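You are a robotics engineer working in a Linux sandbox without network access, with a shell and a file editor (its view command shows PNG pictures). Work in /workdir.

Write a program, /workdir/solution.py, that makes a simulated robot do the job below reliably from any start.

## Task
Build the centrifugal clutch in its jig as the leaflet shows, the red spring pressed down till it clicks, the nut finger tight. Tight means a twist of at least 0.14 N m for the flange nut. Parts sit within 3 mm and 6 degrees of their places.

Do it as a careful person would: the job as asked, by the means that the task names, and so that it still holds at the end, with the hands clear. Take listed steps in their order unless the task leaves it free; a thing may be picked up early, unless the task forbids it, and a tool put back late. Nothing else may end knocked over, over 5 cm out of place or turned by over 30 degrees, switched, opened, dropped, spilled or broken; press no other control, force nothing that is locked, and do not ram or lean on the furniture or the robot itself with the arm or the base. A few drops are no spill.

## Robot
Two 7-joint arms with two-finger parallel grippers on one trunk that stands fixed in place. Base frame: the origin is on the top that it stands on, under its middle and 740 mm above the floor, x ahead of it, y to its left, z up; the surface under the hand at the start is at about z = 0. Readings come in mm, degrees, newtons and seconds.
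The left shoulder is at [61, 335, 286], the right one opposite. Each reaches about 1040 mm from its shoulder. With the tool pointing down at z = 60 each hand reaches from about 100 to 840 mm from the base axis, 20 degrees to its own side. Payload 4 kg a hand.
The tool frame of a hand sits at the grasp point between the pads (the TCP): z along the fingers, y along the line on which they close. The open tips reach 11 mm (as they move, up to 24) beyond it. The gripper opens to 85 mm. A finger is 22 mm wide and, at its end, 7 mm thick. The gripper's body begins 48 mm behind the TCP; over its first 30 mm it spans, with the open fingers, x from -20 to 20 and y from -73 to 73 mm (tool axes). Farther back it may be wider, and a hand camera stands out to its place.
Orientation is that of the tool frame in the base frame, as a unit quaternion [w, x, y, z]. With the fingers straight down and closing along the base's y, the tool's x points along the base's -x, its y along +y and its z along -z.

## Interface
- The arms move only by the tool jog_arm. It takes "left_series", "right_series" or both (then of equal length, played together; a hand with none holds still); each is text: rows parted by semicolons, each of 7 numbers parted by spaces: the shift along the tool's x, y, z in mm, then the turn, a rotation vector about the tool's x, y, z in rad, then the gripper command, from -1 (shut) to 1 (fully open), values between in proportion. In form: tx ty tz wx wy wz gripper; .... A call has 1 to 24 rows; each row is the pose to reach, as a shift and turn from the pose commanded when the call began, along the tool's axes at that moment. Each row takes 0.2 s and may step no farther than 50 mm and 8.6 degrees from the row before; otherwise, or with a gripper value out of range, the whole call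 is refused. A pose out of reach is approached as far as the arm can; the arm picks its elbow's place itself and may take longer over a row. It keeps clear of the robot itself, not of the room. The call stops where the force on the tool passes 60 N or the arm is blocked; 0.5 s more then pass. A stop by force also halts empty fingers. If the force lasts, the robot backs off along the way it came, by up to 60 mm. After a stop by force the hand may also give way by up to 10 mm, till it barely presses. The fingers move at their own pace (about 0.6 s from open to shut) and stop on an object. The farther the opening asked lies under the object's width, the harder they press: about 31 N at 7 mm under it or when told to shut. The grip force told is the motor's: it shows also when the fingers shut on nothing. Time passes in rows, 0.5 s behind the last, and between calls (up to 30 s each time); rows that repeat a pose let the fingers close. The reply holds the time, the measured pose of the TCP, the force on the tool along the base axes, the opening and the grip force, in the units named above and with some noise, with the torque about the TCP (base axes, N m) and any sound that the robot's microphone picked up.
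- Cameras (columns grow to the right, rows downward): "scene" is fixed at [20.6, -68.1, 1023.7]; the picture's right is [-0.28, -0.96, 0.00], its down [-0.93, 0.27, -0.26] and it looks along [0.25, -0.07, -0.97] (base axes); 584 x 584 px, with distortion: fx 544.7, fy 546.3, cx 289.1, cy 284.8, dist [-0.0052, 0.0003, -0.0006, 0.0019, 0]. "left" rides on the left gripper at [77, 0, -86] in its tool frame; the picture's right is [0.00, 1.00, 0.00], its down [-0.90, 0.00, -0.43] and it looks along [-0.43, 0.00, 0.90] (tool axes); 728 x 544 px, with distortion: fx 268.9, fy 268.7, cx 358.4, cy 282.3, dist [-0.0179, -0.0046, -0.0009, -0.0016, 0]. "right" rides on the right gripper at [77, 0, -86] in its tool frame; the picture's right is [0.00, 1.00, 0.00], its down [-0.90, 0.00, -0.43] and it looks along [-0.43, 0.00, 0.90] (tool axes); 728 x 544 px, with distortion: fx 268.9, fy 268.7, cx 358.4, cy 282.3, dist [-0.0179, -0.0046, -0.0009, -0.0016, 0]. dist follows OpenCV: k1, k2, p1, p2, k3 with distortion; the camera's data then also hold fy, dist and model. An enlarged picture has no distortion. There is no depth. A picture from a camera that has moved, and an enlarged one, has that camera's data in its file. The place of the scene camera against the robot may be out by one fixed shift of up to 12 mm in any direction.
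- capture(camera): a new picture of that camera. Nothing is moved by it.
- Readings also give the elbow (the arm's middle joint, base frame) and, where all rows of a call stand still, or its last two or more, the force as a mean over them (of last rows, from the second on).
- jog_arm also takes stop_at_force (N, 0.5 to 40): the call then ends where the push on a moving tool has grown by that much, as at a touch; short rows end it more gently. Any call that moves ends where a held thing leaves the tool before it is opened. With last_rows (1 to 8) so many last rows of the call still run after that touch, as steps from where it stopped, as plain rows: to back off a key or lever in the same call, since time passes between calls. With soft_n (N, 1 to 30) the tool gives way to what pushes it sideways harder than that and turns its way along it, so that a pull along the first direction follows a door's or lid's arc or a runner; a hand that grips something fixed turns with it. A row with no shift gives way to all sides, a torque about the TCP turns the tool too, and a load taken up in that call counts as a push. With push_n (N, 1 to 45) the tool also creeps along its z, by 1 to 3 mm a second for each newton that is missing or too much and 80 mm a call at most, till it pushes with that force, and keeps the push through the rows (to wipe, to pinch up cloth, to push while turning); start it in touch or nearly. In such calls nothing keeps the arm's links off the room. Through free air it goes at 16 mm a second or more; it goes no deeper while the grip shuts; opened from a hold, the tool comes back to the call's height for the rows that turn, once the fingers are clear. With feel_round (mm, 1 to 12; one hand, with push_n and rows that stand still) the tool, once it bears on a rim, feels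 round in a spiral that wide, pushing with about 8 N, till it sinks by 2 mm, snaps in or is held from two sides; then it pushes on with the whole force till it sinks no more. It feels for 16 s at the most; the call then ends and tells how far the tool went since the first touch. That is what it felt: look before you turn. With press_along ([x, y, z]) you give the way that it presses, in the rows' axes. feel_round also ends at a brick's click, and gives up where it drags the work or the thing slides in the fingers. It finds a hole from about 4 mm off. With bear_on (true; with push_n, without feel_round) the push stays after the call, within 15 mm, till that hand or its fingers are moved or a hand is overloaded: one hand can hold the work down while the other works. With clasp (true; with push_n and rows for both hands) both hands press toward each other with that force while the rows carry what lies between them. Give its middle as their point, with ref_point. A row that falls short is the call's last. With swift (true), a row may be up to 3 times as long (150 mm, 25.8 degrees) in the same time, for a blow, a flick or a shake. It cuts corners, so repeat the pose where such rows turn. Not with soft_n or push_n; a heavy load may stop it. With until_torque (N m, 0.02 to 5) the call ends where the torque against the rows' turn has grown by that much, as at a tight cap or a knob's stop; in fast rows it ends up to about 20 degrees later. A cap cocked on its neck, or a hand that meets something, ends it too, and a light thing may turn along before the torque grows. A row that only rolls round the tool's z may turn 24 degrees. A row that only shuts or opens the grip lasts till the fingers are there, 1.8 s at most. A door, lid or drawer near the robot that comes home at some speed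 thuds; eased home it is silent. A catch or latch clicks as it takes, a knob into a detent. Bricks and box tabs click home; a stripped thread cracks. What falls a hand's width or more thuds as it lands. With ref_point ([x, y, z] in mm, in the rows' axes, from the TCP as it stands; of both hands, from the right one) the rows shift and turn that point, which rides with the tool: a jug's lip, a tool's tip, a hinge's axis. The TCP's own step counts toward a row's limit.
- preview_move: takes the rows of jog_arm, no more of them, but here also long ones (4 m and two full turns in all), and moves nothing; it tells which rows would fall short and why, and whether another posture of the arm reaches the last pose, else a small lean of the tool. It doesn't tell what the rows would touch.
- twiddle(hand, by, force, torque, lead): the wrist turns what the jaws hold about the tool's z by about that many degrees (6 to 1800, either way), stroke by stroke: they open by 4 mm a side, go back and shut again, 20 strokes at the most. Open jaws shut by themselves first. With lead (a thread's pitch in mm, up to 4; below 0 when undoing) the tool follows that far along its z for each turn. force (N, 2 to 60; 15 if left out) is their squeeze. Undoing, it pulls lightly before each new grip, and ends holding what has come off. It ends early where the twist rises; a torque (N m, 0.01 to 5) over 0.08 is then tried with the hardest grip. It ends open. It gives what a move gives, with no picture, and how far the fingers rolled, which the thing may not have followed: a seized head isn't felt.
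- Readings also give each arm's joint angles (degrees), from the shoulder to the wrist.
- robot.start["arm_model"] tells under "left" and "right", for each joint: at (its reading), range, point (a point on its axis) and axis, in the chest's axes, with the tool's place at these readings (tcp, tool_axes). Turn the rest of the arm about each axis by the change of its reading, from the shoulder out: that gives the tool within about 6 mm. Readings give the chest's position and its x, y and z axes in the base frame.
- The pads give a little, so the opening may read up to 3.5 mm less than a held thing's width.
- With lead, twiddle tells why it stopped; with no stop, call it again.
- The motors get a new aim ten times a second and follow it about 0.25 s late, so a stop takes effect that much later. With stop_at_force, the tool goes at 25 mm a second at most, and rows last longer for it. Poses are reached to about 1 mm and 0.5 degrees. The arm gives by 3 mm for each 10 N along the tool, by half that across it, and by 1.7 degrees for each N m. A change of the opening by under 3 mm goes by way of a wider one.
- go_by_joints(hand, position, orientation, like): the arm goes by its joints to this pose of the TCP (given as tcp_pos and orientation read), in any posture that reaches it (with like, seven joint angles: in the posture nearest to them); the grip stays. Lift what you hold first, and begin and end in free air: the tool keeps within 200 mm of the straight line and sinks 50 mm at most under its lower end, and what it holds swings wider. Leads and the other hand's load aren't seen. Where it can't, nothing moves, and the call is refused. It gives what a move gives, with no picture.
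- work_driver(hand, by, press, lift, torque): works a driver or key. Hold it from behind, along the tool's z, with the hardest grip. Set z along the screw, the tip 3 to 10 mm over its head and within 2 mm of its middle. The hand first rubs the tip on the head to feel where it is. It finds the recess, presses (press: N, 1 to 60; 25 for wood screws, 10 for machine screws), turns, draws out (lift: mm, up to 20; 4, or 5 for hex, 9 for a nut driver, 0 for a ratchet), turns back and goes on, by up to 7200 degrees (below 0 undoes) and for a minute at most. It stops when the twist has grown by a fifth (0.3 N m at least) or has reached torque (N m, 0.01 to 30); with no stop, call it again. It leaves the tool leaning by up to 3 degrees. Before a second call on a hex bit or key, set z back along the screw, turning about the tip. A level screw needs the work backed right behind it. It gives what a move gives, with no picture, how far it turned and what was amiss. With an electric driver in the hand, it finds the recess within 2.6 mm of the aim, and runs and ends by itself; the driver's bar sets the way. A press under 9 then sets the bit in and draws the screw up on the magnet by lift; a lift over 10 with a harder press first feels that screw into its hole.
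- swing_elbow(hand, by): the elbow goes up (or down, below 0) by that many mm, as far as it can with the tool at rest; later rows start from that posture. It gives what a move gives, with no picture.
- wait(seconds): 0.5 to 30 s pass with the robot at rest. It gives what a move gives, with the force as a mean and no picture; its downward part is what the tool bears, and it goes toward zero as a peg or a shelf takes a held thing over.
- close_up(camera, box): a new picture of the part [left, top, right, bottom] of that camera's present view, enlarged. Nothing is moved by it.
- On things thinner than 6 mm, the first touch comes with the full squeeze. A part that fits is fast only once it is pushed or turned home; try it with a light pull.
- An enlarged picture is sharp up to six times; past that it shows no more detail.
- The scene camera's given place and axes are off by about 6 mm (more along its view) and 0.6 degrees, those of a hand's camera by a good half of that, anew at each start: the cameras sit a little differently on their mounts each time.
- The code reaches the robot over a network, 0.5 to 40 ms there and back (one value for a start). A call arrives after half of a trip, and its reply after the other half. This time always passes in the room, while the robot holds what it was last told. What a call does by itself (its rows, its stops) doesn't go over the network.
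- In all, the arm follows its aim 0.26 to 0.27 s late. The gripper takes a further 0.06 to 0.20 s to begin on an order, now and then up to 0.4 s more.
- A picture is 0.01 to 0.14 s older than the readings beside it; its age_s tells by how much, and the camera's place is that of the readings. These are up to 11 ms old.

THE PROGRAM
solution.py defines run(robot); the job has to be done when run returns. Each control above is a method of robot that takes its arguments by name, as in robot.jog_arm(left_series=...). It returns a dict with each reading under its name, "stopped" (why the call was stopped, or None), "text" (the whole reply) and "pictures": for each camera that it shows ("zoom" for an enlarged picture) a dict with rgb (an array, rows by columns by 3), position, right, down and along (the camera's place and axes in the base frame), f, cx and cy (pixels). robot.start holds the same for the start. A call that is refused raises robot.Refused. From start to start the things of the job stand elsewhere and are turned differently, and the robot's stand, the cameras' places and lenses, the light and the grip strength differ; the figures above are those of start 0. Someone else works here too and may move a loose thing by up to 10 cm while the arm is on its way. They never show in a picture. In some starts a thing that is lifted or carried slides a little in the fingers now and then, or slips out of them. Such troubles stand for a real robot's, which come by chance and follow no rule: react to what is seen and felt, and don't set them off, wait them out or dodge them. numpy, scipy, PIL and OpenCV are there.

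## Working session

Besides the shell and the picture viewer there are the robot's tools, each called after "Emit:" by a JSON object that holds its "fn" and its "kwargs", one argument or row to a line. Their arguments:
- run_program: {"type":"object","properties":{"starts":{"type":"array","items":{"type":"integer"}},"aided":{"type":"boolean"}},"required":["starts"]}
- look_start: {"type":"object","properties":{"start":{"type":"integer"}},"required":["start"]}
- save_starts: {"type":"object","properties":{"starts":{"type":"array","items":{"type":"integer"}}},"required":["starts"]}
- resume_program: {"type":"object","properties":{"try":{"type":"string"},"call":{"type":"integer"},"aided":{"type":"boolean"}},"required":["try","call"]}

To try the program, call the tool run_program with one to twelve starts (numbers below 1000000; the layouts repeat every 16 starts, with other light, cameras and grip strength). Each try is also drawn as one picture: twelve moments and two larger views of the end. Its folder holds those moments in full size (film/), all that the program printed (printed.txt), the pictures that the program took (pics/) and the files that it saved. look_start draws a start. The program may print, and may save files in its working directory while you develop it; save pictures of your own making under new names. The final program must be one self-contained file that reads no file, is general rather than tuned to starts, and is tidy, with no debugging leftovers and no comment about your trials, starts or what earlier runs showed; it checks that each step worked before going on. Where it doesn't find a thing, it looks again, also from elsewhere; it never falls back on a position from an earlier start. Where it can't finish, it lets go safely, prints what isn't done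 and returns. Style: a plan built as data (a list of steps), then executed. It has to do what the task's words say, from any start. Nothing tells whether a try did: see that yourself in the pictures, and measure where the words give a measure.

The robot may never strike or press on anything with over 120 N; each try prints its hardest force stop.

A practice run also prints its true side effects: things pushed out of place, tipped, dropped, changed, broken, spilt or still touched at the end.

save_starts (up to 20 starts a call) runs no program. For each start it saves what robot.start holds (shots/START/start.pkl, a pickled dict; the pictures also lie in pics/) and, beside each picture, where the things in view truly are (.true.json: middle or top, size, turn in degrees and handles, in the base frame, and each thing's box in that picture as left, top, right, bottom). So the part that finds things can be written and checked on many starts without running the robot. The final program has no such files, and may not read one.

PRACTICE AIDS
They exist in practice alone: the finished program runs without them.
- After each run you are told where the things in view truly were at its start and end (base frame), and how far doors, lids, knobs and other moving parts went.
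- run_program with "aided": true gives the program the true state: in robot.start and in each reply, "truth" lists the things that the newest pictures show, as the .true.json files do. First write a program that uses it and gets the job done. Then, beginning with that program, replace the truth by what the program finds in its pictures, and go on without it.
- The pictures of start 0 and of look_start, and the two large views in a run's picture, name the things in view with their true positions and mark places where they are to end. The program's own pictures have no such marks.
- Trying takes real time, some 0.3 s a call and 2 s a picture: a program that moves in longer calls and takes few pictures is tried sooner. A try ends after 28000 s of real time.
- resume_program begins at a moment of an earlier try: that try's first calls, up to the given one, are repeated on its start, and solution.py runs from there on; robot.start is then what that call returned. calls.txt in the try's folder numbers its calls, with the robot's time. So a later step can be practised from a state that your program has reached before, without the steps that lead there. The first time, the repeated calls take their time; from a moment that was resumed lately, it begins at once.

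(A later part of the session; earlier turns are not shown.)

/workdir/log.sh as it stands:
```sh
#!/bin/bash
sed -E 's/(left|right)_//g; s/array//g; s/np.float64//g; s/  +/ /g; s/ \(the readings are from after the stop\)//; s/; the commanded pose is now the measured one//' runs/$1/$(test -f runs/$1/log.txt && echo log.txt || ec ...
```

```bash
cd /workdir; ./log.sh 019_start40 200 | grep -v -E 'survey' | sed -n '/== third/,$p' | head -64 | cut -c1-140
```

```text
== third shoe c787
 78 c793 t6072 inspect shoe {'shoe': 0.35} at [252.4 -38.6 55. ] tilt 25.7
 81 c822 t6406 inspect shoe {'drum': 0.15, 'shoe': 0.48} at [227.4 151.7 8.5] tilt 87.3
 83 c835 t6555 inspect spacer {'shoe': 0.36, 'spacer': 0.42} at [133.5 -74.9 2.6] tilt 86.0
 84 c845 t6706 inspect washer {'drum': 0.25, 'cover': 0.22, 'shoe': 0.42, 'washer': 0.62} at [431.5 -51.8 16.3] tilt 87.5
 85 c851 t6851 onjig shoe 0.6842882415730988 at [251.1 -43.4 60.9] tilt 0.2
 86 c854 t6894 before shoe right jig=True open=71.9 (-19.68170781258114, ([-0.14, 0.12, 0. ])) 0.69 at [250.9 -43. 60.9] tilt 0.4
 descent False 0.52 False [-0.7, 0.7, -0.4] [-0.21 1.17 -0.52] c859
 closed 63.0 57.9 26.5 [-3.4, 1.1, 3.8] c860
third shoe: the shoe is not in the fingers.
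 88 c871 t7117 onjig shoe 0.6294133104637367 at [251.1 -43.5 60.4] tilt 0.8
 89 c876 t7163 before shoe right jig=False open=71.9 (160.3828599061047, ([ -7.16, -19.44, 0. ])) 0.77 at [250.7 -43.6 60.5] tilt 0.5
 descent False 0.0 False [-0.1, 0.1, 0.9] [ 0.82 -0.06 -0. ] c878
 closed 57.7 57.9 21.0 [-3.7, -0.9, 8.8] c879
 !! jog_arm stopped in row 3 (right hand): the held thing left the tool c881
third shoe: the shoe is not in the fingers.
 91 c892 t7314 onjig shoe 0.588056159424119 at [250.4 -43.4 60.8] tilt 0.2
 92 c895 t7351 before shoe right jig=False open=71.9 (161.20123975978413, ([ 9.78, 28.25, 0. ])) 0.41 at [250. -43.2 60.8] tilt 0.2
 descent False -0.09 False [-0.6, -0.7, 0.7] [-0.62 -1. 0.09] c898
 closed 65.3 57.9 25.7 [-2.4, 1.8, 4.8] c899
third shoe: the shoe is not in the fingers.
 94 c910 t7553 onjig shoe 0.5961769038557915 at [251.1 -44.2 61.6] tilt 0.3
 95 c914 t7597 before shoe right jig=False open=71.9 (-18.848052748777803, ([ 0.1 , -0.28, 0. ])) 0.69 at [250.6 -43.6 61.4] tilt 0.5
 descent False 0.22 False [0.2, 0.2, -0.6] [ 0.61 -0.05 -0.22] c916
 closed 53.5 57.9 13.7 [-5.2, -6.3, 16.3] c917
third shoe: the shoe is not in the fingers.
 97 c930 t7816 onjig shoe 0.6260951204966803 at [250.2 -43.4 60.3] tilt 0.9
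 98 c933 t7855 before shoe right jig=False open=71.9 (-20.11461022471696, ([ -6.88, -19.68, 0. ])) 0.68 at [250.7 -43.2 60.6] tilt 1.0
 descent False -0.95 False [-0.1, 0.6, -0.3] [0.61 0.38 0.95] c939
 closed 58.1 57.9 21.9 [-4.8, -1.3, 9.4] c940
 !! jog_arm stopped in row 3 (right hand): the held thing left the tool c942
third shoe: the shoe is not in the fingers.
100 c953 t8076 onjig shoe 0.6292608687207346 at [250.2 -43.8 60.3] tilt 0.6
101 c957 t8124 before shoe right jig=False open=71.9 (160.38833759824112, ([ 6.56, 18.29, 0. ])) 0.44 at [249.3 -43.1 60.4] tilt 0.3
 descent False 0.82 False [-0.1, -0.2, 1.2] [ 0.42 0.58 -0.82] c960
 closed 65.6 57.9 26.0 [-1.6, 3.5, 4.2] c961
third shoe: the shoe is not in the fingers.
103 c972 t8304 onjig shoe 0.6045860695053957 at [251. -43.9 60.9] tilt 0.3
104 c975 t8345 before shoe right jig=True open=66.9 (160.3801441614371, ([-0.01, -0.34, 0. ])) 0.58 at [250.5 -43.8 60.6] tilt 0.4
 descent False -0.0 False [-0.6, -0.1, 0.4] [-0.44 -0.32 0. ] c978
 closed 62.3 57.9 25.8 [-1.3, 1.6, 2.8] c979
third shoe: the shoe is not in the fingers.
106 c990 t8512 onjig shoe 0.596495403533283 at [251. -44.2 61.1] tilt 0.4
107 c994 t8543 before shoe right jig=False open=71.9 (-19.310248631861924, ([ -6.66, -19.22, 0. ])) 0.68 at [250.6 -43.6 60.9] tilt 0.7
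 descent False 0.76 False [-0.5, 0.7, 0.7] [-0.04 0.63 -0.76] c996
 closed 53.8 57.9 15.2 [-5.5, -3.5, 11.3] c997
 !! jog_arm stopped in row 3 (right hand): the held thing left the tool c999
third shoe: the shoe is not in the fingers.
109 c1011 t8758 onjig shoe 0.6531451319356089 at [250.1 -43.6 60.7] tilt 0.8
110 c1014 t8801 before shoe right jig=False open=71.9 (-19.902638219025295, ([ 6.13, 18.34, 0. ])) 0.72 at [250. -43.2 60.9] tilt 0.6
 descent False 0.19 False [0.4, 0.2, -0.1] [ 0.85 0.04 -0.19] c1019
 closed 64.9 57.9 25.9 [-2.1, 3.3, 5.3] c1020
third shoe: the shoe is not in the fingers.
112 c1031 t9018 onjig shoe 0.6389698587201608 at [250.7 -44.6 60.5] tilt 0.4
113 c1034 t9055 before shoe right jig=True open=71.9 (-19.802531614546602, ([-0.24, -0.3 , 0. ])) 0.70 at [250.5 -44.2 60.7] tilt 0.6
 descent False 0.07 False [-0.1, -1.3, -0.2] [ 0.3 1.09 -0.07] c1036
 closed 62.2 57.9 25.3 [-0.7, 3.9, 3.2] c1037
third shoe: the shoe is not in the fingers.
115 c1048 t9278 onjig shoe 0.6558645982354014 at [250.8 -44. 60.7] tilt 0.8
116 c1052 t9314 before shoe right jig=False open=71.9 (160.10534444179822, ([ -7.32, -19.39, 0. ])) 0.76 at [250.6 -43.9 60.7] tilt 0.6
 descent False -0.06 False [0.5, -0.4, 0.6] [-0.65 0.92 0.06] c1056
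 closed 54.2 57.9 15.3 [-4.7, -2.3, 13.1] c1057
 !! jog_arm stopped in row 3 (right hand): the held thing left the tool c1059
third shoe: the shoe is not in the fingers.
```

```bash
cd /workdir; ./log.sh 019_start34 200 | sed -n '/== flange/,$p' | grep -v twiddle | cut -c1-150 | head -90
```

```text
== flange nut c544
 53 c552 t4321 inspect nut {'nut': 0.68} at [ 454.6 -108.2 9. ] tilt 152.9
 54 c556 t4394 before nut right jig=False open=27 (-97.69039287464612, ([-29.87, -24.32, 0. ])) 0.80 at [ 454.4 -108.6 8.8] tilt 153.3
 descent True 19.77 False [0.9, 0.2, 0.7] [ -0.2 0.61 -19.77] c562
flange nut: the fingers met something beside the nut.
 55 c567 t4412 survey 1: 
 56 c590 t4466 survey 6: nut 0.35 [ 454 -111 6]
 57 c599 t4500 inspect nut {'nut': 0.7} at [ 454.6 -108.5 8.7] tilt 153.0
 58 c605 t4622 before nut left jig=False open=27 (96.7046816850047, ([ 32.05, -24.72, 0. ])) 0.79 at [ 454.8 -107.3 8.9] tilt 152.9
 descent True 20.3 False [-0.5, 1.4, 0.2] [ -0.48 1.08 -20.3 ] c610
flange nut: the fingers met something beside the nut.
 59 c618 t4661 survey 1: 
 60 c641 t4734 survey 6: nut 0.33 [ 454 -111 6]
 61 c650 t4769 inspect nut {'nut': 0.69} at [ 454.6 -108.5 9. ] tilt 152.8
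 62 c656 t4907 before nut left jig=False open=36 (25.550481463635272, ([-18.01, 8.47, 0. ])) 0.86 at [ 454.6 -108.4 8.8] tilt 152.9
 descent True 4.04 False [0.1, -0.6, 1.5] [ 0.83 0.09 -4.04] c659
flange nut: the fingers met something beside the nut.
 63 c666 t4936 survey 1: 
 64 c689 t4995 survey 6: nut 0.33 [ 454 -111 6]
 65 c698 t5037 inspect nut {'nut': 0.7} at [ 454.4 -108.3 9.3] tilt 153.1
 66 c705 t5120 before nut left jig=False open=27 (79.7538254264815, ([-40.21, -22.12, 0. ])) 0.86 at [ 454.7 -108.4 9.1] tilt 153.1
 descent True 17.3 False [1.3, 0.3, 0.1] [ -0.1 -0.04 -17.3 ] c711
flange nut: the fingers met something beside the nut.
 67 c719 t5159 survey 1: 
 68 c743 t5234 survey 6: nut 0.35 [ 454 -111 6]
 69 c753 t5279 inspect nut {'nut': 0.7} at [ 454.5 -108.6 8.7] tilt 153.2
 70 c759 t5425 before nut left jig=False open=27 (96.88535603718888, ([ 32.01, -24.42, 0. ])) 0.79 at [ 454.7 -107.7 8.8] tilt 153.1
 descent True 19.41 False [-0.6, 0.5, 0.8] [ -0.81 -0.06 -19.41] c761
flange nut: the fingers met something beside the nut.
 71 c769 t5449 survey 1: 
 72 c792 t5503 survey 6: nut 0.32 [ 454 -111 6]
 73 c801 t5534 inspect nut {'nut': 0.69} at [ 454.5 -108.5 8.7] tilt 153.1
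 74 c808 t5697 before nut left jig=False open=31 (25.1066053982725, ([-16.81, 8.97, 0. ])) 0.86 at [ 454.8 -108.3 8.6] tilt 153.1
 descent False 1.78 False [1.4, -0.2, 2.9] [-0.02 -2.06 -1.78] c811
 closed 20.9 22 32.2 [1.3, -0.7, 2.8] c812
 in hand [0.81 0.81] across 1.1 tipped 1.6 spin -1.8 slid False [ 1.29 -0.36 0.05] [ 0.62 -0.22 1. ] 20.9 c818
 75 c818 t5723 held nut at [ 300.2 -140. 48.1] tilt 101.9
 76 c834 t5755 inspect nut {'nut': 0.66} at [ 302.3 -138.3 24.3] tilt 93.6
 77 c840 t5780 before nut left jig=False open=31 (30.68157676673834, ([ 5.52, -24.08, 0. ])) 0.73 at [ 302.6 -138.3 24.1] tilt 93.0
 descent False 0.4 False [0.4, 0.0, -0.1] [-0.78 -0.53 -0.4 ] c842
 closed 20.4 17 31.4 [-0.2, -0.5, -0.5] c843
flange nut: the nut is not in the fingers.
 78 c851 t5802 survey 1: nut 0.78 [ 302 -138 24]
 79 c857 t5821 inspect nut {'nut': 0.63} at [ 302.4 -138.6 24.6] tilt 93.6
 80 c860 t5846 before nut right jig=False open=31 (29.517174033539405, ([-4.78, -6.85, 0. ])) 0.72 at [ 302.1 -138.7 24.3] tilt 93.3
 descent False -1.03 False [0.3, -0.4, 0.4] [ 0.13 -0.1 1.03] c864
 closed 20.8 17 31.6 [0.0, -0.4, -0.4] c865
flange nut: the nut is not in the fingers.
 81 c870 t5862 survey 1: nut 0.82 [ 303 -139 24]
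 82 c876 t5884 inspect nut {'nut': 0.65} at [ 302.5 -138.5 24.5] tilt 93.2
 83 c882 t5959 before nut left jig=False open=27 (30.312566550660414, ([21.11, 8.57, 0. ])) 0.68 at [ 302.6 -138.6 24.2] tilt 93.1
 descent False 1.55 False [-0.1, -0.4, 0.8] [ 0.49 -0.74 -1.55] c887
 closed 22.0 22 27.3 [0.0, -0.7, 1.0] c888
 in hand [0.71 0.74] across 0.2 tipped 0.4 spin 0.1 slid False [ 0.02 -0.12 0.04] [-0.83 -0.13 1.35] 22.0 c895
 84 c895 t6009 held nut at [361.7 -80.3 50.5] tilt 40.2
 85 c911 t6052 inspect nut {'nut': 0.75} at [357.4 -86.1 21. ] tilt 0.2
 86 c914 t6061 before nut right jig=True open=31 (-148.75357406266616, ([ 0., -0., 0.])) 0.82 at [357.4 -86.1 20.7] tilt 0.3
 descent False -0.26 False [-0.8, 0.2, 0.0] [0.65 0.09 0.26] c917
 closed 16.9 17 27.9 [0.7, 0.0, 0.0] c918
 in hand [0.65 0.72] across 0.2 tipped 1.0 spin 0.2 slid False [0.21 0.11 0.04] [-1.8 0.08 2.68] 16.9 c923
 87 c923 t6087 held nut at [270.5 -0.7 128.3] tilt 0.1
 down True 10.32 [0.0, -0.6, 0.5] [ 1.03 0.34 0. 0.08 -0.03 0.27] c925
 round 7.12 c926
 seen 0 0.81 [0.07 0.01 0.11] 0.1 28.0 c938
 seen 0 0.81 [0.07 0.01 0.12] 0.1 28.3 c938
 seen 0 0.81 [0.07 0.01 0.11] 0.1 28.6 c938
 88 c938 t6820 seated nut 0.8089437159039955 at [270. -0.2 106. ] tilt 0.1
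Done: flange nut.
```

```bash
cd /workdir && ls && wc -l dev/p*_*.py && cat dev/p5_find.py
```

```text
build.py
dev
log.sh
mont.py
pics
runs
shots
solution.py
start0
tt.py
    93 dev/p1_geo.py
   125 dev/p2_shape.py
   126 dev/p3_parts.py
   170 dev/p4_view.py
   201 dev/p5_find.py
   263 dev/p6_arm.py
   155 dev/p7_room.py
   136 dev/p8_job.py
   241 dev/p90_things.py
   358 dev/p91_hands.py
   204 dev/p92_build.py
  2072 total


# ---------------------------------------------------------------- finding things

def colour_logs(rgb):
    """Log brightness, log red over green, and log blue over green."""
    r, g, b = np.moveaxis(np.log(np.asarray(rgb, np.float32) + 8), -1, 0)
    return np.stack([(r + g + b) / 3, r - g, b - g], -1)


def is_green(logs):
    return (logs[..., 1] + logs[..., 2] < -0.11) & (logs[..., 1] - logs[..., 2] < 0.24) & (logs[..., 0] > 3.9)


def plan_view(view, frame, low, high, cell, z):
    """The picture's colour logs on a grid in a level frame, and where the picture has them."""
    grid = np.stack(np.meshgrid(*(np.arange(a, b, cell) for a, b in zip(low, high)), indexing="ij"), -1)
    world = apply(frame, np.dstack([grid, np.full(grid.shape[:2], z)]))
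    pixels = view.project(world)
    seen = view.shows(pixels) & ((world - view.eye) @ view.pose[:3, 2] > 50)
    if view.tool is not None:
        local = apply(inverse(view.pose), world)
        seen &= local[..., 1] < 0.15 * local[..., 2]
    smooth = cv2.GaussianBlur(view.rgb, (0, 0), max(0.6, 0.5 * cell * view.scale(world.mean((0, 1)))))
    return grid, colour_logs(view.sample(smooth, pixels)), seen


def patches(mask, least=1):
    """The connected patches of a mask, the largest first."""
    count, labels, stats, _ = cv2.connectedComponentsWithStats(mask.astype(np.uint8))
    return [labels == k for k in sorted(range(1, count), key=lambda k: -stats[k, 4]) if stats[k, 4] >= least]


def disc(size):
    return cv2.getStructuringElement(cv2.MORPH_ELLIPSE, (size, size))


def opened(mask, size):
    return cv2.morphologyEx(mask.astype(np.uint8), cv2.MORPH_OPEN, disc(size)) > 0


def closed(mask, size):
    return cv2.morphologyEx(mask.astype(np.uint8), cv2.MORPH_CLOSE, disc(size)) > 0


def find_board(views):
    """The green board's pose, its y toward the white leaflet; None if too little of it shows."""
    plans = [plan_view(view, np.eye(4), (0, -700), (1000, 700), 4, BOARD_TOP) for view in views]
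    grid = plans[0][0]
    green = np.any([opened(is_green(logs) & seen, 7) for _, logs, seen in plans], 0)
    if green.sum() * 16 < 0.35 * BOARD_SIZE.prod():
        return None
    best = (-np.inf, None)
    evidence = np.where(green, 1.0, np.where(np.any([seen for *_, seen in plans], 0), -0.3, 0.0)).astype(np.float32)
    for yaw in np.arange(0, 180, 2.0):
        stencil = np.zeros((181, 181), np.float32)
        corners = apply(turn(Z, yaw), np.c_[rectangle(-1, 1, -1, 1) * BOARD_SIZE / 2, np.zeros(4)])[:, :2] / 4 + 90
        cv2.fillPoly(stencil, [np.round(corners[:, ::-1]).astype(np.int32)], 1.0)
        score = cv2.filter2D(evidence, -1, stencil, borderType=cv2.BORDER_CONSTANT)
        if score.max() > best[0]:
            best = (score.max(), shift(*grid[np.unravel_index(score.argmax(), score.shape)]) @ turn(Z, yaw))
    sides = (best[1], best[1] @ turn(Z, 180))
    return max(sides, key=lambda board: sum(paper_beside(view, board)[1].sum() for view in views))


def board_colour(view, board):
    """The board's colour logs in this picture; they give the picture's brightness and colour cast."""
    _, logs, seen = plan_view(view, board, -BOARD_SIZE / 2, BOARD_SIZE / 2, 4, BOARD_TOP)
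    green = is_green(logs) & seen
    return np.median(logs[green], 0) if green.sum() > 30 else None


def paper_beside(view, board):
    """A grid along the board's far side, and where it shows paper."""
    grid, logs, seen = plan_view(view, board, (-450, BOARD_SIZE[1] / 2 + 6), (450, BOARD_SIZE[1] / 2 + 100), 1, 0)
    tone = board_colour(view, board)
    if tone is None:
        return grid, np.zeros_like(seen)
    bright, red, blue = np.moveaxis(logs - tone, -1, 0)
    return grid, seen & (bright > 0.25) & (blue > -0.08) & (red < 0.24)


def find_leaflet(views, board):
    """The pose of the middle of the leaflet's foot, or None if the pictures don't show the whole foot."""
    grids, papers = zip(*(paper_beside(view, board) for view in views))
    grid, paper = grids[0], np.any(papers, 0)
    strips = cv2.morphologyEx(paper.astype(np.uint8), cv2.MORPH_OPEN, np.ones((41, 1), np.uint8)) > 0
    columns = strips.any(1)
    if columns.sum() < 0.7 * LEAFLET_WIDTH:
        return None
    along, foot = grid[columns, 0, 0], grid[0, strips[columns].argmax(1), 1]
    line = (0, np.median(foot))
    for band in (9, 4, 2):
        near = np.abs(foot - np.polyval(line, along)) < band
        line = np.polyfit(along[near], foot[near], 1)
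    if abs(np.ptp(along[near]) - LEAFLET_WIDTH) > 25:
        return None
    middle = (along[near].min() + along[near].max()) / 2
    return board @ shift(middle, np.polyval(line, middle) - 2) @ turn(Z, heading((1, line[0])))


def find_back_plate(view, board):
    """The rough place of the brass back plate on the board, or None."""
    grid, logs, seen = plan_view(view, board, -BOARD_SIZE / 2, BOARD_SIZE / 2, 2, BOARD_TOP + PLATE_TOP)
    _, red, blue = np.moveaxis(logs - board_colour(view, board), -1, 0)
    found = patches(closed(seen & (blue < -0.22) & (red + blue < -0.03), 9), 300)
    if not found:
        return None
    middle, _ = cv2.minEnclosingCircle(grid[found[0]].astype(np.float32))
    return pose(apply(board, (*middle, BOARD_TOP)))


class EdgeMap:
    """For every direction, each pixel's nearness to an edge of that direction, at a coarse scale."""
    DIRECTIONS = 8

    def __init__(self, view, point, half, resolution):
        self.view, self.resolution = view, resolution
        scale = view.scale(point)
        self.factor = resolution / scale
        self.origin = view.project(point) - half * scale
        size = int(2 * half * resolution)
        pixels = self.origin + np.stack(np.meshgrid(np.arange(size), np.arange(size)), -1) / self.factor
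        tone = view.sample(view.tone(0.5 / self.factor), pixels)
        dx, dy = (cv2.Sobel(tone, cv2.CV_32F, *order) / 4 for order in ((1, 0), (0, 1)))
        xx, xy, yy = (dx * dx).sum(2), (dx * dy).sum(2), (dy * dy).sum(2)
        power = np.hypot(xx - yy, 2 * xy)
        angle = np.arctan2(2 * xy, xx - yy) / 2
        step = np.dstack([np.cos(angle), np.sin(angle)])
        cells = np.stack(np.meshgrid(np.arange(size), np.arange(size)), -1)
        crest = (power >= view.sample(power, cells + step)) & (power >= view.sample(power, cells - step))
        strength = power / (power + 0.13 ** 2) * crest * view.shows(pixels)
        self.maps = np.zeros((self.DIRECTIONS, size, size), np.float32)
        for k in range(self.DIRECTIONS):
            layer = (strength * np.cos(angle - k * np.pi / self.DIRECTIONS) ** 12).astype(np.float32)
            self.maps[k] = np.maximum.reduce([layer, 0.8 * cv2.dilate(layer, disc(3)), 0.45 * cv2.dilate(layer, disc(5))])

    def scores(self, shape, where, reach):
        """How well the shape's outline suits the picture at each shift by up to `reach` mm; none is in the middle."""
        _, pixels, normals = self.view.outline(shape, where)
        keep = slice(None, None, max(1, len(pixels) // 140))
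        span, size = int(reach * self.resolution), self.maps.shape[1]
        cells = np.round((pixels[keep] - self.origin) * self.factor).astype(int) - span
        layers = np.round(np.arctan2(normals[keep, 1], normals[keep, 0]) / np.pi * self.DIRECTIONS).astype(int)
        total = np.zeros((2 * span + 1, 2 * span + 1), np.float32)
        for (x, y), layer in zip(cells, layers % self.DIRECTIONS) if len(cells) >= 10 else ():
            if 0 <= min(x, y) and max(x, y) + 2 * span < size:
                total += self.maps[layer, y:y + 2 * span + 1, x:x + 2 * span + 1] / len(cells)
        return total

    def best_shift(self, shape, where, reach):
        """The best score of the shifted outline, and the ray to the shape's middle there."""
        scores = self.scores(shape, where, reach)
        cell = np.array(np.unravel_index(scores.argmax(), scores.shape)[::-1]) - len(scores) // 2
        return float(scores.max()), self.view.ray(self.view.project(apply(where, shape.middle)) + cell / self.factor)


def slide_to_edges(shape, guesses, views, reach, resolution=1.3):
    """Each guessed pose moved to where its outline suits the pictures best, with a score; the best first.
    With one picture it keeps its height."""
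    point = apply(guesses[0], shape.middle)
    maps = [EdgeMap(view, point, 1.3 * shape.radius + reach + 12, resolution) for view in views]
    scored = []
    for where in guesses:
        scores, rays = zip(*(edges.best_shift(shape, where, reach) for edges in maps))
        if min(scores) > 0:
            middle = apply(where, shape.middle)
            across = [np.eye(3) - np.outer(ray, ray) for ray in rays]
            rows = np.vstack([*across, 0.02 * Z])
            wanted = np.r_[np.ravel([a @ (view.eye - middle) for a, view in zip(across, views)]), 0]
            move = np.linalg.lstsq(rows, wanted, rcond=None)[0]
            scored.append((np.mean(scores) - 0.03 * norm(rows @ move - wanted), pose(move) @ where))
    return sorted(scored, key=lambda pair: -pair[0])


def calibrate(views, places):
    """The camera's error on its mount, and the back plate's pose, from views in which it was found at `places`."""
    marks = BACK_PLATE.points[::9]
    targets = [view.project(apply(place, marks)) for view, place in zip(views, places)]
    start = pose((*np.mean([place[:2, 3] for place in places], 0), BOARD_TOP), places[0][:3, :3])
    limits = np.array([10, 10, 0.05, 1e-4, 1e-4, 0.1, 5, 5, 5, 0.012, 0.012, 0.012])

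    def placed(values):
        for view in views:
            view.pose = view.told @ twist(values[6:])
        return start @ twist(values[:6])

    def misses(values):
        where = apply(placed(values), marks)
        return np.r_[np.ravel([(v.project(where) - t) / 10 for v, t in zip(views, targets)]), values / limits]

    def matches_at(values, spread):
        where = placed(values)
        return [m for m in (view.match(BACK_PLATE, where, spread) for view in views) if m]

    def moved_at(values, matches):
        where = placed(values)
        return [m.moved(where) for m in matches]

    values = settle(least_squares(misses, np.zeros(12), x_scale=limits).x, limits, FINE, matches_at, moved_at)
    return twist(values[6:]), placed(values)
```

```bash
cd /workdir && cat dev/p91_hands.py dev/p92_build.py
```

```text
# ---------------------------------------------------------------- finding, taking and putting down

# How far under a part's width the fingers are told to close. Squeezed hard, a thin part creeps out of the very tips.
FULL_SQUEEZE, LIGHT_SQUEEZE = 10.0, 4.5


@dataclass
class Way:
    """How to take a part and where it is to go. Once it is taken, `held` is its pose in the tool's frame."""
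    arm: Arm
    part: Part
    grip: Grip
    opening: float
    goal: np.ndarray
    to_jig: bool
    held: np.ndarray = None

    @property
    def width(self):
        return self.grip.pinch.width

    @property
    def load(self):
        return apply(self.held, self.part.shape.corners[::7])

    @property
    def holds(self):
        least = max(self.arm.grip + 1.2, self.width - 4.5)
        return self.arm.grip < self.width and least < self.arm.opening < self.width + 2.9

    def check_hold(self):
        if not self.holds:
            raise Trouble(f"the {self.part.name} is not in the fingers")


class Finder(Bench):
    """Keeps track of the loose parts, and of those that are on the back plate."""
    SURE = 0.5

    def __init__(self, robot):
        super().__init__(robot)
        self.wanted = PARTS
        self.doubts = []
        self.stack = []

    def screens(self):
        return [(BACK_PLATE, self.room.jig), *((part.shape, self.room.jig @ place) for part, place in self.stack)]

    def survey(self, views):
        """Brings the list of loose things up to date with views from high up."""
        sights = [Overview(view, self.room) for view in views if view]
        self.room.marks = np.vstack([self.room.marks, *(sight.marks for sight in sights)])
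        things = [thing for thing in self.room.things if not any(sight.shows(thing) for sight in sights)]
        things += [thing for sight in sights for thing in sight.things(self.wanted)]
        self.room.things = []
        for thing in sorted(things, key=lambda thing: -thing.likeness[thing.part]):
            if all(norm(thing.middle[:2] - other.middle[:2]) > max(12, 0.5 * other.radius) for other in self.room.things):
                self.room.things.append(thing)
        self.note_survey(sights)

    def inspect(self, thing, part):
        """Looks at a thing from two sides, and gives what it proves to be; None if it is no part."""
        kinds = [kind for kind, score in thing.likeness.items() if score > 0.5 * thing.likeness[part]]
        point, at_jig = thing.middle, self.room.over_jig(thing.middle)
        half = max(kind.shape.radius for kind in kinds) + 26
        views = self.two_views(point, half, but=[thing], jig=FULL if at_jig else ROUGH)
        if not views:
            return None
        self.room.things.remove(thing)
        floor = point[2] - part.height / 2 if at_jig else self.room.floor(point)
        found = {kind: recognise(kind, point, floor, views) for kind in kinds}
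        kind = max(kinds, key=lambda kind: found[kind][0])
        self.note("inspect", kind, {k.name: round(v[0], 2) for k, v in found.items()}, found[kind][1], views)
        if found[kind][0] < self.SURE:
            return None
        self.room.things.append(Thing(kind, trued(kind, found[kind][1], views), views=views))
        return self.room.things[-1]

    def fallen_on_jig(self, part, views):
        """The pose of a part that lies on the jig or close beside it, apart from those that are built in; or None."""
        places = [found for height in (10, 40, 70)
                  for found in likely_places(part, apply(self.room.jig, (0, 0, height)), views, 66, 5)]
        best = (self.SURE + 0.05, None)
        for _, place in sorted(places, key=lambda found: -found[0])[:8]:
            score, where = recognise(part, place, place[2] - part.height / 2, views, 8)
            if score > best[0] and Overview(views[0], self.room).hue_suits(part, where):
                inner = apply(where, part.shape.inner_points())
                if sum(shape.contains(apply(inverse(at), inner)).mean() for shape, at in self.screens()) < 0.25:
                    best = (score, where)
        self.note("onjig", part, *best, views)
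        return best[1]

    def search_jig(self, part):
        views = self.two_views(apply(self.room.jig, (0, 0, 50)), 85, jig=BARE)
        where = self.fallen_on_jig(part, views) if views else None
        if where is None:
            return None
        self.room.things.append(Thing(part, where, views=views))
        return self.room.things[-1]

    def find(self, part):
        """A loose part of this kind, just looked at. The search begins where there is doubt, and widens."""
        doubts, self.doubts = self.doubts, []
        near_jig = any(norm(doubt[:2] - self.room.jig[:2, 3]) < 100 for doubt in doubts)
        searches = [(doubts, 0.22, near_jig), (self.board_tiles(), 0.1, True),
                    (self.table_tiles(), 0.1, False), (self.board_tiles()[::-1], 0.02, True)]
        for places, least, jig_too in searches:
            self.survey([self.overview(place) for place in places])
            tried = []
            while hopes := [thing for thing in self.room.things if thing.hope(part) > least
                            and all(norm(thing.middle - place) > 12 for place in tried)]:
                thing = max(hopes, key=lambda thing: thing.hope(part))
                tried.append(thing.middle)
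                found = self.inspect(thing, part)
                if found and found.part is part:
                    return found
                if thing.solid and not found:
                    self.survey([self.overview(thing.middle)])
            if found := jig_too and self.search_jig(part):
                return found
        raise Lost(f"no {part.name} is to be seen")


class Hands(Finder):
    """Takes loose parts and puts them down."""

    def __init__(self, robot):
        super().__init__(robot)
        self.carried = None
        self.failed_grasps = []

    def room_to_take(self, arm, thing, grip, least):
        """The opening with which the hand gets round the thing with this grip, or None."""
        tool = thing.where @ grip.tool
        before = tool @ shift(z=-30)
        if min(arm.slack(tool), arm.slack(before)) < 0:
            return None
        if any(norm(tool[:3, 3] - other[:3, 3]) < 15 and abs(tool[:3, 1] @ other[:3, 1]) > 0.93
               and tool[:3, 2] @ other[:3, 2] > 0.98 for other in self.failed_grasps[-2:]):
            return None
        sight = dict(but=[thing], jig=FULL if self.room.over_jig(thing.middle) else ROUGH)
        if self.room.clearance(arm, tool, grip.pinch.width, **sight) >= least:
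            for extra in (14, 9, 5):
                opening = min(grip.pinch.width + extra, OPEN)
                if all(self.room.clearance(arm, t, opening, **sight) >= least for t in (tool, before)):
                    return opening
        return None

    def ways_to_jig(self, thing, seats, least):
        """Ways that take the part straight to one of its seats."""
        options = [(grip.cost + 30 * rank - min(arm.slack(thing.where @ grip.tool), 30)
                    + 0.05 * np.degrees(norm(untwist(inverse(arm.pose) @ thing.where @ grip.tool)[3:])), arm, grip)
                   for rank, arm in enumerate(self.arms_for(thing.middle)) for grip in fitting_grips(thing.part)]
        for _, arm, grip in sorted(options, key=lambda option: option[0]):
            opening = self.room_to_take(arm, thing, grip, least)
            seat = opening and self.best_seat(arm, thing.part, grip, seats)
            if seat is not None:
                yield Way(arm, thing.part, grip, opening, seat, True)

    def best_seat(self, arm, part, grip, seats):
        """The seat at which a hand with this grip has most room, for the nut also to turn; None if it has none."""
        best = (-np.inf, None)
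        for seat in seats:
            tool = seat @ grip.tool
            tools = [tool @ turn(Z, roll) for roll in ((0, 40, 80, 120, 155) if part is NUT else (0,))]
            slack = min(map(arm.slack, [shift(z=SHAFT_TOP + 28 - seat[2, 3]) @ tool, *tools]))
            if slack > 0:
                room = min(self.room.clearance(arm, t, min(grip.pinch.width + 7, OPEN), jig=BARE) for t in tools)
                turning = np.degrees(norm(untwist(inverse(arm.pose) @ tool)[3:]))
                score = 20 * min(room, 2.5) + min(slack, 30) - 0.05 * turning
                if room > 0 and score > best[0]:
                    best = (score, seat)
        return best[1]

    def free_spots(self, but=()):
        """Places on the board with room all round, the best first."""
        grid = [(x, y, BOARD_TOP) for x in range(-240, 241, 20) for y in range(-100, 101, 20)]
        spots = apply(self.room.board, grid)
        room = np.minimum(self.room.bulk_distance(spots, but), cKDTree(self.room.marks).query(spots[:, :2])[0] + 4)
        cost = np.linalg.norm(spots - self.room.jig[:3, 3], axis=1) / 8 - np.minimum(room, 80) - 3 * np.minimum(room, 50)
        cost -= np.minimum(self.room.leaflet_distance(spots), 150) / 4
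        chosen = []
        for spot in spots[np.argsort(cost)]:
            if len(chosen) < 4 and all(norm(spot - other) > 70 for other in chosen):
                chosen.append(spot)
        return chosen

    def ways_to_spot(self, thing, least):
        """Ways that lay the part down afresh: upright, or so that it falls upright, or on a side nearer to that."""
        part, spots = thing.part, self.free_spots([thing])
        grips = other_grips(part, thing.where)
        tilts = [tilt for tilt in (20, 40) if tilt < part.safe_tilt] + [rest for rest in part.rests if rest > 0]
        for rest in (0, *(tilt for tilt in tilts if tilt < tilt_of(thing.where) - 40)):
            options = []
            for grip, sign in itertools.product(grips, (1, -1) if rest else (1,)):
                tipped = turn(grip.tool[:3, 1], sign * rest)
                slant = angle_between((tipped @ grip.tool)[:3, 2], -Z)
                if slant < 62 and (rest == 0 or part is not SHOE or grip.pinch.for_fitting):
                    options += [(grip.cost + 0.3 * slant + 30 * rank, arm, grip, tipped)
                                for rank, arm in enumerate(self.arms_for(thing.middle))]
            for _, arm, grip, tipped in sorted(options, key=lambda option: option[0]):
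                opening = self.room_to_take(arm, thing, grip, least)
                goal = opening and self.best_spot(arm, part, grip, tipped, spots, [thing])
                if goal is not None:
                    yield Way(arm, part, grip, opening, goal, False)

    def best_spot(self, arm, part, grip, tipped, spots, but=()):
        """Where, and turned how, the part is best laid down; None if the hand has no room for it."""
        for spot in spots:
            goals = [resting(part, turn(Z, yaw) @ tipped, spot, BOARD_TOP) for yaw in range(0, 360, 30)]
            for goal in sorted(goals, key=lambda goal: -arm.slack(goal @ grip.tool))[:5]:
                width = grip.pinch.width
                needs = [(2.5, width, 0), (2.5, min(width + 12, OPEN), 0), (25, width, 6), (90, width, 6)]
                tools = [shift(z=height) @ goal @ grip.tool for height, *_ in needs]
                if all(arm.slack(tool) > 5 and self.room.clearance(arm, tool, opening, but=but) > room
                       for tool, (_, opening, room) in zip(tools, needs)):
                    return goal
        return None

    def ways(self, thing, seats):
        """Ways to take a thing: those with room to spare first, and of them those that go straight to the jig."""
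        for least in (-1.0 if thing.part.height < 6 else 0.0, -1.8, -4.0):
            if tilt_of(thing.where) < 45:
                yield from itertools.islice(self.ways_to_jig(thing, seats, least), 5)
            yield from itertools.islice(self.ways_to_spot(thing, least), 8)

    def come_over(self, thing, seats):
        """Chooses a way, brings the hand over the thing and measures it once more."""
        part = thing.part
        for way in self.ways(thing, seats):
            tool = thing.where @ way.grip.tool
            way.arm.grip = way.opening
            if self.room.travel(way.arm, shift(z=12) @ tool @ shift(z=-22), but=[thing], then=[tool]):
                break
        else:
            self.failed_grasps.clear()
            raise Trouble(f"neither hand can get at the {part.name}")
        view = way.arm.photo(thing.middle, part.shape.radius + 14)
        seen = fit(part.shape, thing.where, [view], shifts=(1, 1, 0.3), turns=(0.5, 0.5, 2))
        score = agreement(part.shape, seen, [view])
        self.note("before", part, f"{way.arm.name} jig={way.to_jig} open={way.opening} {yaw_and_lean(tool)} {score:.2f}", seen, [view])
        if score < self.SURE - 0.12:
            raise Trouble(f"the {part.name} is no longer where it was")
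        views = [*thing.views, view]
        return way, trued(part, fit(part.shape, seen, views, FINE[2:]), views)

    def take(self, thing, seats):
        """Takes a part and lifts it; gives the way that was chosen."""
        self.doubts = [thing.middle]
        way, where = self.come_over(thing, seats)
        arm, tool = way.arm, where @ way.grip.tool
        on_floor = self.room.ground_distance(apply(where, [way.grip.pinch.point]))[0] < 3
        on_floor |= way.part.thin and self.room.over_jig(thing.middle)
        self.room.things.remove(thing)
        self.carried, way.held = way, inverse(way.grip.tool)
        self.failed_grasps.append(tool)
        arm.go_exactly(tool @ shift(z=-22))
        closing = tip_depth(way.width) - tip_depth(way.opening)
        ahead = (tool[:3, 3] - arm.pose[:3, 3]) @ tool[:3, 2] + on_floor * (closing + 3)
        touched = arm.feel_way(ahead * tool[:3, 2], 4)
        short = (tool[:3, 3] - arm.pose[:3, 3]) @ tool[:3, 2]
        self.say("   descent", touched, round(short, 2), on_floor, arm.reading("contact_force"), untwist(inverse(tool) @ arm.pose)[:3])
        if touched and short > 2.5:
            raise Trouble(f"the fingers met something beside the {way.part.name}")
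        if on_floor and touched and abs(closing - 1.3) > 0.4:
            arm.jog([(0, 0, 1.3 - closing, 0, 0, 0)])
        arm.set_grip(way.width - (LIGHT_SQUEEZE if on_floor and way.part.thin else FULL_SQUEEZE))
        way.held = inverse(arm.pose) @ where
        way.held[1, 3] -= apply(way.held, way.grip.pinch.point)[1]
        self.say("   closed", arm.opening, way.width, arm.reading("gripper_force"), arm.reading("contact_force"))
        way.check_hold()
        self.lift(way)
        self.doubts, self.failed_grasps = [], []
        return way

    def lift(self, way):
        """Lifts a held part, but lets go of one that is stuck."""
        if way.arm.feel_way(7 * Z, 6 + np.clip(way.arm.reading("contact_force")[2], 0, 20), pace=1.5):
            self.let_go(way)
            raise Trouble(f"the {way.part.name} doesn't come up")
        self.back_off(way)
        way.check_hold()

    def back_off(self, way):
        """Draws the hand back and up, till it and its load are clear of the table's things and of the shaft."""
        arm = way.arm
        back = arm.pose @ shift(z=-12)
        lowest = apply(back, np.vstack([(0, 0, 24), *(way.load if way.holds else ())]))[:, 2].min()
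        top = BOARD_TOP + SHAFT_TOP + 12 if self.room.over_jig(back[:3, 3]) else 0
        arm.follow([back, shift(z=max(33, top - lowest)) @ back], pace=15)

    def let_go(self, way, extra=7):
        if self.carried:
            way.arm.set_grip(max(way.width + extra, way.arm.opening))
        self.carried = None
        self.back_off(way)

    def see_in_hand(self, way):
        """Measures how the part sits in the fingers. One picture tells little of its distance, so that is changed
        only if the part has plainly slid."""
        part, shape = way.part, way.part.shape
        view = way.arm.photo(apply(way.arm.pose @ way.held, shape.middle), shape.radius + 20)
        view.screens += self.screens()
        axes, felt = view.tool[:3, :3], view.tool @ way.held
        starts = [felt] + [pose(axes @ (x, 0, z)) @ felt for x, z in ((4, 0), (-4, 0), (0, 5))]
        free = [fit(shape, start, [view], COARSE + FINE, shifts=(4, 0.4, 4), turns=(1, 8, 6), axes=axes) for start in starts]
        free = max(free, key=lambda where: agreement(shape, where, [view]))
        middle, ray = apply(felt, shape.middle), unit(apply(felt, shape.middle) - view.eye)
        spin = heading((inverse(felt) @ free)[:3, 0])
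        spun = felt @ shift(*shape.middle) @ turn(Z, spin) @ shift(*-shape.middle)
        kept = fit(shape, spun, [view], shifts=(0.6, 0.4, 0.1), turns=(0.2, 0.3, 1.5), axes=axes)
        across = norm(np.cross(apply(free, shape.middle) - middle, ray))
        tipped = angle_between(free[:3, 2], felt[:3, 2])
        scores = [agreement(shape, where, [view]) for where in (kept, free)]
        slid = (across > 1.2 or tipped > 3) and scores[1] > scores[0] + 0.03
        self.say("   in hand", np.round(scores, 2), f"across {across:.1f} tipped {tipped:.1f} spin {spin:.1f} slid {slid}", *(axes.T @ (apply(w, shape.middle) - middle) for w in (kept, free)), way.arm.opening)
        if max(scores) > 0.35:
            way.held = inverse(view.tool) @ (free if slid else kept)
        self.note("held", part, "", view.tool @ way.held, [view])

    def carry(self, way, where, then):
        """Takes the held part to a pose from which it can go on to another, and looks at it there."""
        if not self.room.travel(way.arm, where @ inverse(way.held), way.load, then=[then @ inverse(way.held)]):
            raise Trouble(f"there is no clear way for the {way.part.name}")
        way.check_hold()
        self.see_in_hand(way)

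    def lay_down(self, way):
        """Lays a held part on its free spot."""
        arm = way.arm
        self.carry(way, shift(z=25) @ way.goal, way.goal)
        arm.go_exactly(shift(z=10) @ way.goal @ inverse(way.held))
        arm.feel_way(-14 * Z, 3, pace=1.5)
        way.check_hold()
        self.room.things.append(Thing(way.part, arm.pose @ way.held))
        self.let_go(way, 12)

    def recover(self):
        """Gets the hand clear after a trouble. A part that it still holds is laid down."""
        way = self.carried
        if way is None:
            return
        try:
            if way.holds:
                self.lift(way)
                tipped = pose(rotation=way.goal[:3, :3])
                way.goal = self.best_spot(way.arm, way.part, way.grip, tipped, self.free_spots())
                way.to_jig = False
                if way.goal is not None:
                    return self.lay_down(way)
        except (Trouble, self.link.Refused) as trouble:
            print(f"Laying the {way.part.name} down: {trouble}.")
        if way.holds:
            way.arm.feel_way(-apply(way.arm.pose, way.load)[:, 2].min() * Z, 4, pace=5)
        self.doubts = [way.arm.pose[:3, 3] * (1, 1, 0)]
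        self.let_go(way)


# ---------------------------------------------------------------- building

@dataclass
class Step:
    """One part to fit. Heights are those of its underside over the board: `seat` when it is home, `entry` where it
    meets its pin or the shaft. It is on once it is less than `on` over its seat. `turns` are the ways it may face,
    and `finish` names what is done to it then."""
    name: str
    part: Part
    seat: float
    entry: float
    on: float
    turns: tuple
    finish: str = "release"


class Builder(Hands):
    """Carries out the steps of a plan."""
    ROUNDS = 12

    def seats(self, step):
        taken = [heading(place[:3, 0]) for part, place in self.stack if part is step.part]
        return [self.room.jig @ turn(Z, yaw) @ shift(z=step.seat) for yaw in step.turns
                if all(abs(wrap(yaw - other)) > 30 for other in taken)]

    def do(self, step):
        """Fits one part, and tries again when something goes wrong."""
        way = None
        for _ in range(self.ROUNDS):
            try:
                upset, way = way, None
                self.recover()
                if upset and upset.to_jig and self.room.over_jig(upset.arm.pose[:3, 3]):
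                    if self.confirm(step, upset, step.finish == "release", felt_on=False):
                        return
                way = self.take(self.find(step.part), self.seats(step))
                if way.to_jig:
                    self.put_on(step, way)
                    if self.confirm(step, way, getattr(self, step.finish)(way), felt_on=True):
                        return
                else:
                    self.lay_down(way)
                way = None
            except (Trouble, self.link.Refused) as trouble:
                print(f"{step.name}: {trouble}.")
        raise Lost(f"the {step.name} doesn't go on")

    def see_pins(self, way):
        """Measures the back plate with the camera of the hand that is over it."""
        view = way.arm.photo(apply(self.room.jig, (0, 0, 65)), 50)
        view.screens += self.screens()[1:] + [(way.part.shape, view.tool @ way.held)]
        jig = fit(BACK_PLATE, self.room.jig, [view], shifts=(1, 1, 0), turns=(0, 0, 2))
        self.say("   jig", untwist(inverse(self.room.jig) @ jig) * [1, 1, 1, 57, 57, 57], agreement(BACK_PLATE, jig, [view]))
        if agreement(BACK_PLATE, jig, [view]) > 0.42:
            way.goal = jig @ inverse(self.room.jig) @ way.goal
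            self.room.jig = jig

    def put_on(self, step, way):
        """Lowers the held part on its pins or on the shaft, feeling round for them if it bears on their ends."""
        arm = way.arm

        def part_at(height):
            return shift(z=height - step.seat) @ way.goal

        def gap():
            way.check_hold()
            return apply(arm.pose @ way.held, way.part.shape.middle)[2] - apply(way.goal, way.part.shape.middle)[2]

        for spiral in (3, 4, 6):
            self.carry(way, part_at(SHAFT_TOP + 14), way.goal)
            if self.room.clearance(arm, way.goal @ inverse(way.held), way.width, jig=BARE) < -2.5:
                raise Trouble(f"the {way.part.name} has slid too far in the fingers")
            if step.turns == THIRDS:
                self.see_pins(way)
            if step.entry < SHAFT_TOP:
                arm.go_exactly(part_at(SHAFT_TOP + 6) @ inverse(way.held))
            arm.go_exactly(part_at(step.entry + 3) @ inverse(way.held))
            touched = arm.feel_way(-(gap() + 2) * Z, 5)
            self.say("   down", touched, round(gap(), 2), arm.reading("contact_force"), untwist(inverse(part_at(step.seat + gap()) @ inverse(way.held)) @ arm.pose) * [1, 1, 1, 57, 57, 57])
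            for _ in range(2):
                if gap() > step.on:
                    arm.feel_round(spiral)
                    self.say("   round", round(gap(), 2))
            if gap() < step.on:
                return
            self.lift(way)
        raise Trouble(f"the {way.part.name} doesn't slide on")

    def release(self, way):
        self.let_go(way)
        return True

    def press(self, way):
        """Presses the spring down, harder each time; tells whether it has clicked home."""
        for force in (10, 22, 36):
            if not self.link.latched:
                way.arm.feel_way(-(1.5 + 0.3 * force) * Z, force, pace=1)
                self.say("   press", force, way.arm.pose[:3, 3])
        self.let_go(way)
        return self.link.latched

    def screw(self, way):
        """Runs the nut down its thread; tells whether it is tight, that is, has stood the twist twice."""
        self.carried, stood = None, 0
        for _ in range(7):
            reply = self.link.call("twiddle", hand=way.arm.name, by=1800, lead=THREAD_PITCH, torque=NUT_TORQUE)
            self.say("   twiddle", reply["text"])
            stood = stood + 1 if "rose to the torque" in reply["text"] else 0
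            if stood == 2 or way.arm.opening < way.width - 5:
                break
        way.arm.set_grip(way.width + 16)
        self.back_off(way)
        return stood == 2

    def seen_at(self, part, seat, least):
        """How the part lies at its seat or over it; None if the pictures agree less than `least` with that."""
        shape = part.shape
        views = self.two_views(apply(seat, shape.middle), shape.radius + 20, jig=BARE)
        for view in views:
            view.screens += self.screens()
        best = (least, None)
        for height, yaw in itertools.product((0, 4, 8, 13), (0, 20, 40) if part is NUT else (0,)) if views else ():
            where = fit(shape, shift(z=height) @ seat @ turn(Z, yaw), views, COARSE[1:] + FINE, (2, 2, 3), (5, 5, 6))
            score = agreement(shape, where, views)
            self.say("   seen", height, round(score, 2), apply(where, shape.middle) - apply(seat, shape.middle), round(tilt_of(where), 1), round(heading((inverse(seat) @ where)[:3, 0]), 1))
            if score - 0.05 * (height > 0) > best[0]:
                best = (score, where)
        self.note("seated", part, best[0], best[1], views)
        return best[1]

    def confirm(self, step, way, fast, felt_on):
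        """Checks that the part is home and fast, and goes back to it if not. Tells whether the step is done."""
        part, seat = step.part, way.goal
        for last in (False, False, True):
            where = self.seen_at(part, seat, 0.42 if felt_on else 0.55)
            if where is None and not (felt_on and fast):
                return False
            where = seat if where is None else where
            off = apply(where, part.shape.middle) - apply(seat, part.shape.middle)
            rise = apply(where, part.shape.corners)[:, 2].max() - apply(seat, part.shape.corners)[:, 2].max()
            self.doubts = []
            if fast and max(norm(off), rise - 0.7) < (2.8 if last else 2.0):
                self.stack.append((part, inverse(self.room.jig) @ seat))
                self.room.built.append(Thing(part, seat))
                return True
            if last or norm(off[:2]) > 4:
                break
            print(f"{step.name}: it isn't home yet.")
            self.come_back(way, shift(z=off[2]) @ seat)
            fast = getattr(self, step.finish)(way)
        if part is NUT and norm(off) < 7:
            raise Lost("the nut is on its thread, but doesn't come down tight")
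        self.room.things.append(Thing(part, where))
        return False

    def come_back(self, way, where):
        """Brings the fingers round the nut again, or their tips down on any other part."""
        arm, tool = way.arm, where @ way.grip.tool
        arm.grip = way.width + 10 if way.part is NUT else max(way.width - 7, 13.5)
        if not self.room.travel(arm, shift(z=max(BOARD_TOP + SHAFT_TOP + 38 - tool[2, 3], 30)) @ tool, then=[tool]):
            raise Trouble(f"there is no way back to the {way.part.name}")
        arm.go_exactly(shift(z=22) @ tool)
        arm.feel_way(-22 * Z, 5 if way.part is NUT else 10)

    def clear_hands(self):
        self.recover()
        for arm in self.arms:
            arm.grip = OPEN
            if arm.away:
                self.room.travel(arm, arm.home)


ANY_TURN = tuple(range(0, 360, 15))
PLAN = [
    Step("first shoe", SHOE, PLATE_TOP, TALL_PIN_TOP, 6.3, THIRDS),
    Step("second shoe", SHOE, PLATE_TOP, TALL_PIN_TOP, 6.3, THIRDS),
    Step("third shoe", SHOE, PLATE_TOP, TALL_PIN_TOP, 6.3, THIRDS),
    Step("red spring", SPRING, 49.3, TALL_PIN_TOP, 2.5, ANY_TURN, "press"),
    Step("cover", COVER, HUB_TOP, SHAFT_TOP, 5, THIRDS),
    Step("spacer", SPACER, 57.6, SHAFT_TOP, 3, ANY_TURN),
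    Step("bush", BUSH, 65.5, SHAFT_TOP, 3, ANY_TURN),
    Step("drum", DRUM, 40.0, SHAFT_TOP - 25, 3, ANY_TURN),
    Step("washer", WASHER, 83.5, SHAFT_TOP, 7, ANY_TURN),
    Step("flange nut", NUT, 86.0, SHAFT_TOP, 9, ANY_TURN, "screw"),
]


def run(robot):
    builder, todo = Builder(robot), list(PLAN)
    try:
        builder.survey(builder.learn_place())
        while todo:
            builder.wanted = [part for part in PARTS if any(step.part is part for step in todo)]
            builder.say("==", todo[0].name)
            builder.do(todo[0])
            print(f"Done: {todo.pop(0).name}.")
    except (Trouble, Lost, robot.Refused) as trouble:
        print(f"Stopped, as {trouble}. Not done: {', '.join(step.name for step in todo)}.")
    try:
        builder.clear_hands()
    except (Trouble, robot.Refused) as trouble:
        print(f"The hands aren't parked: {trouble}.")
```

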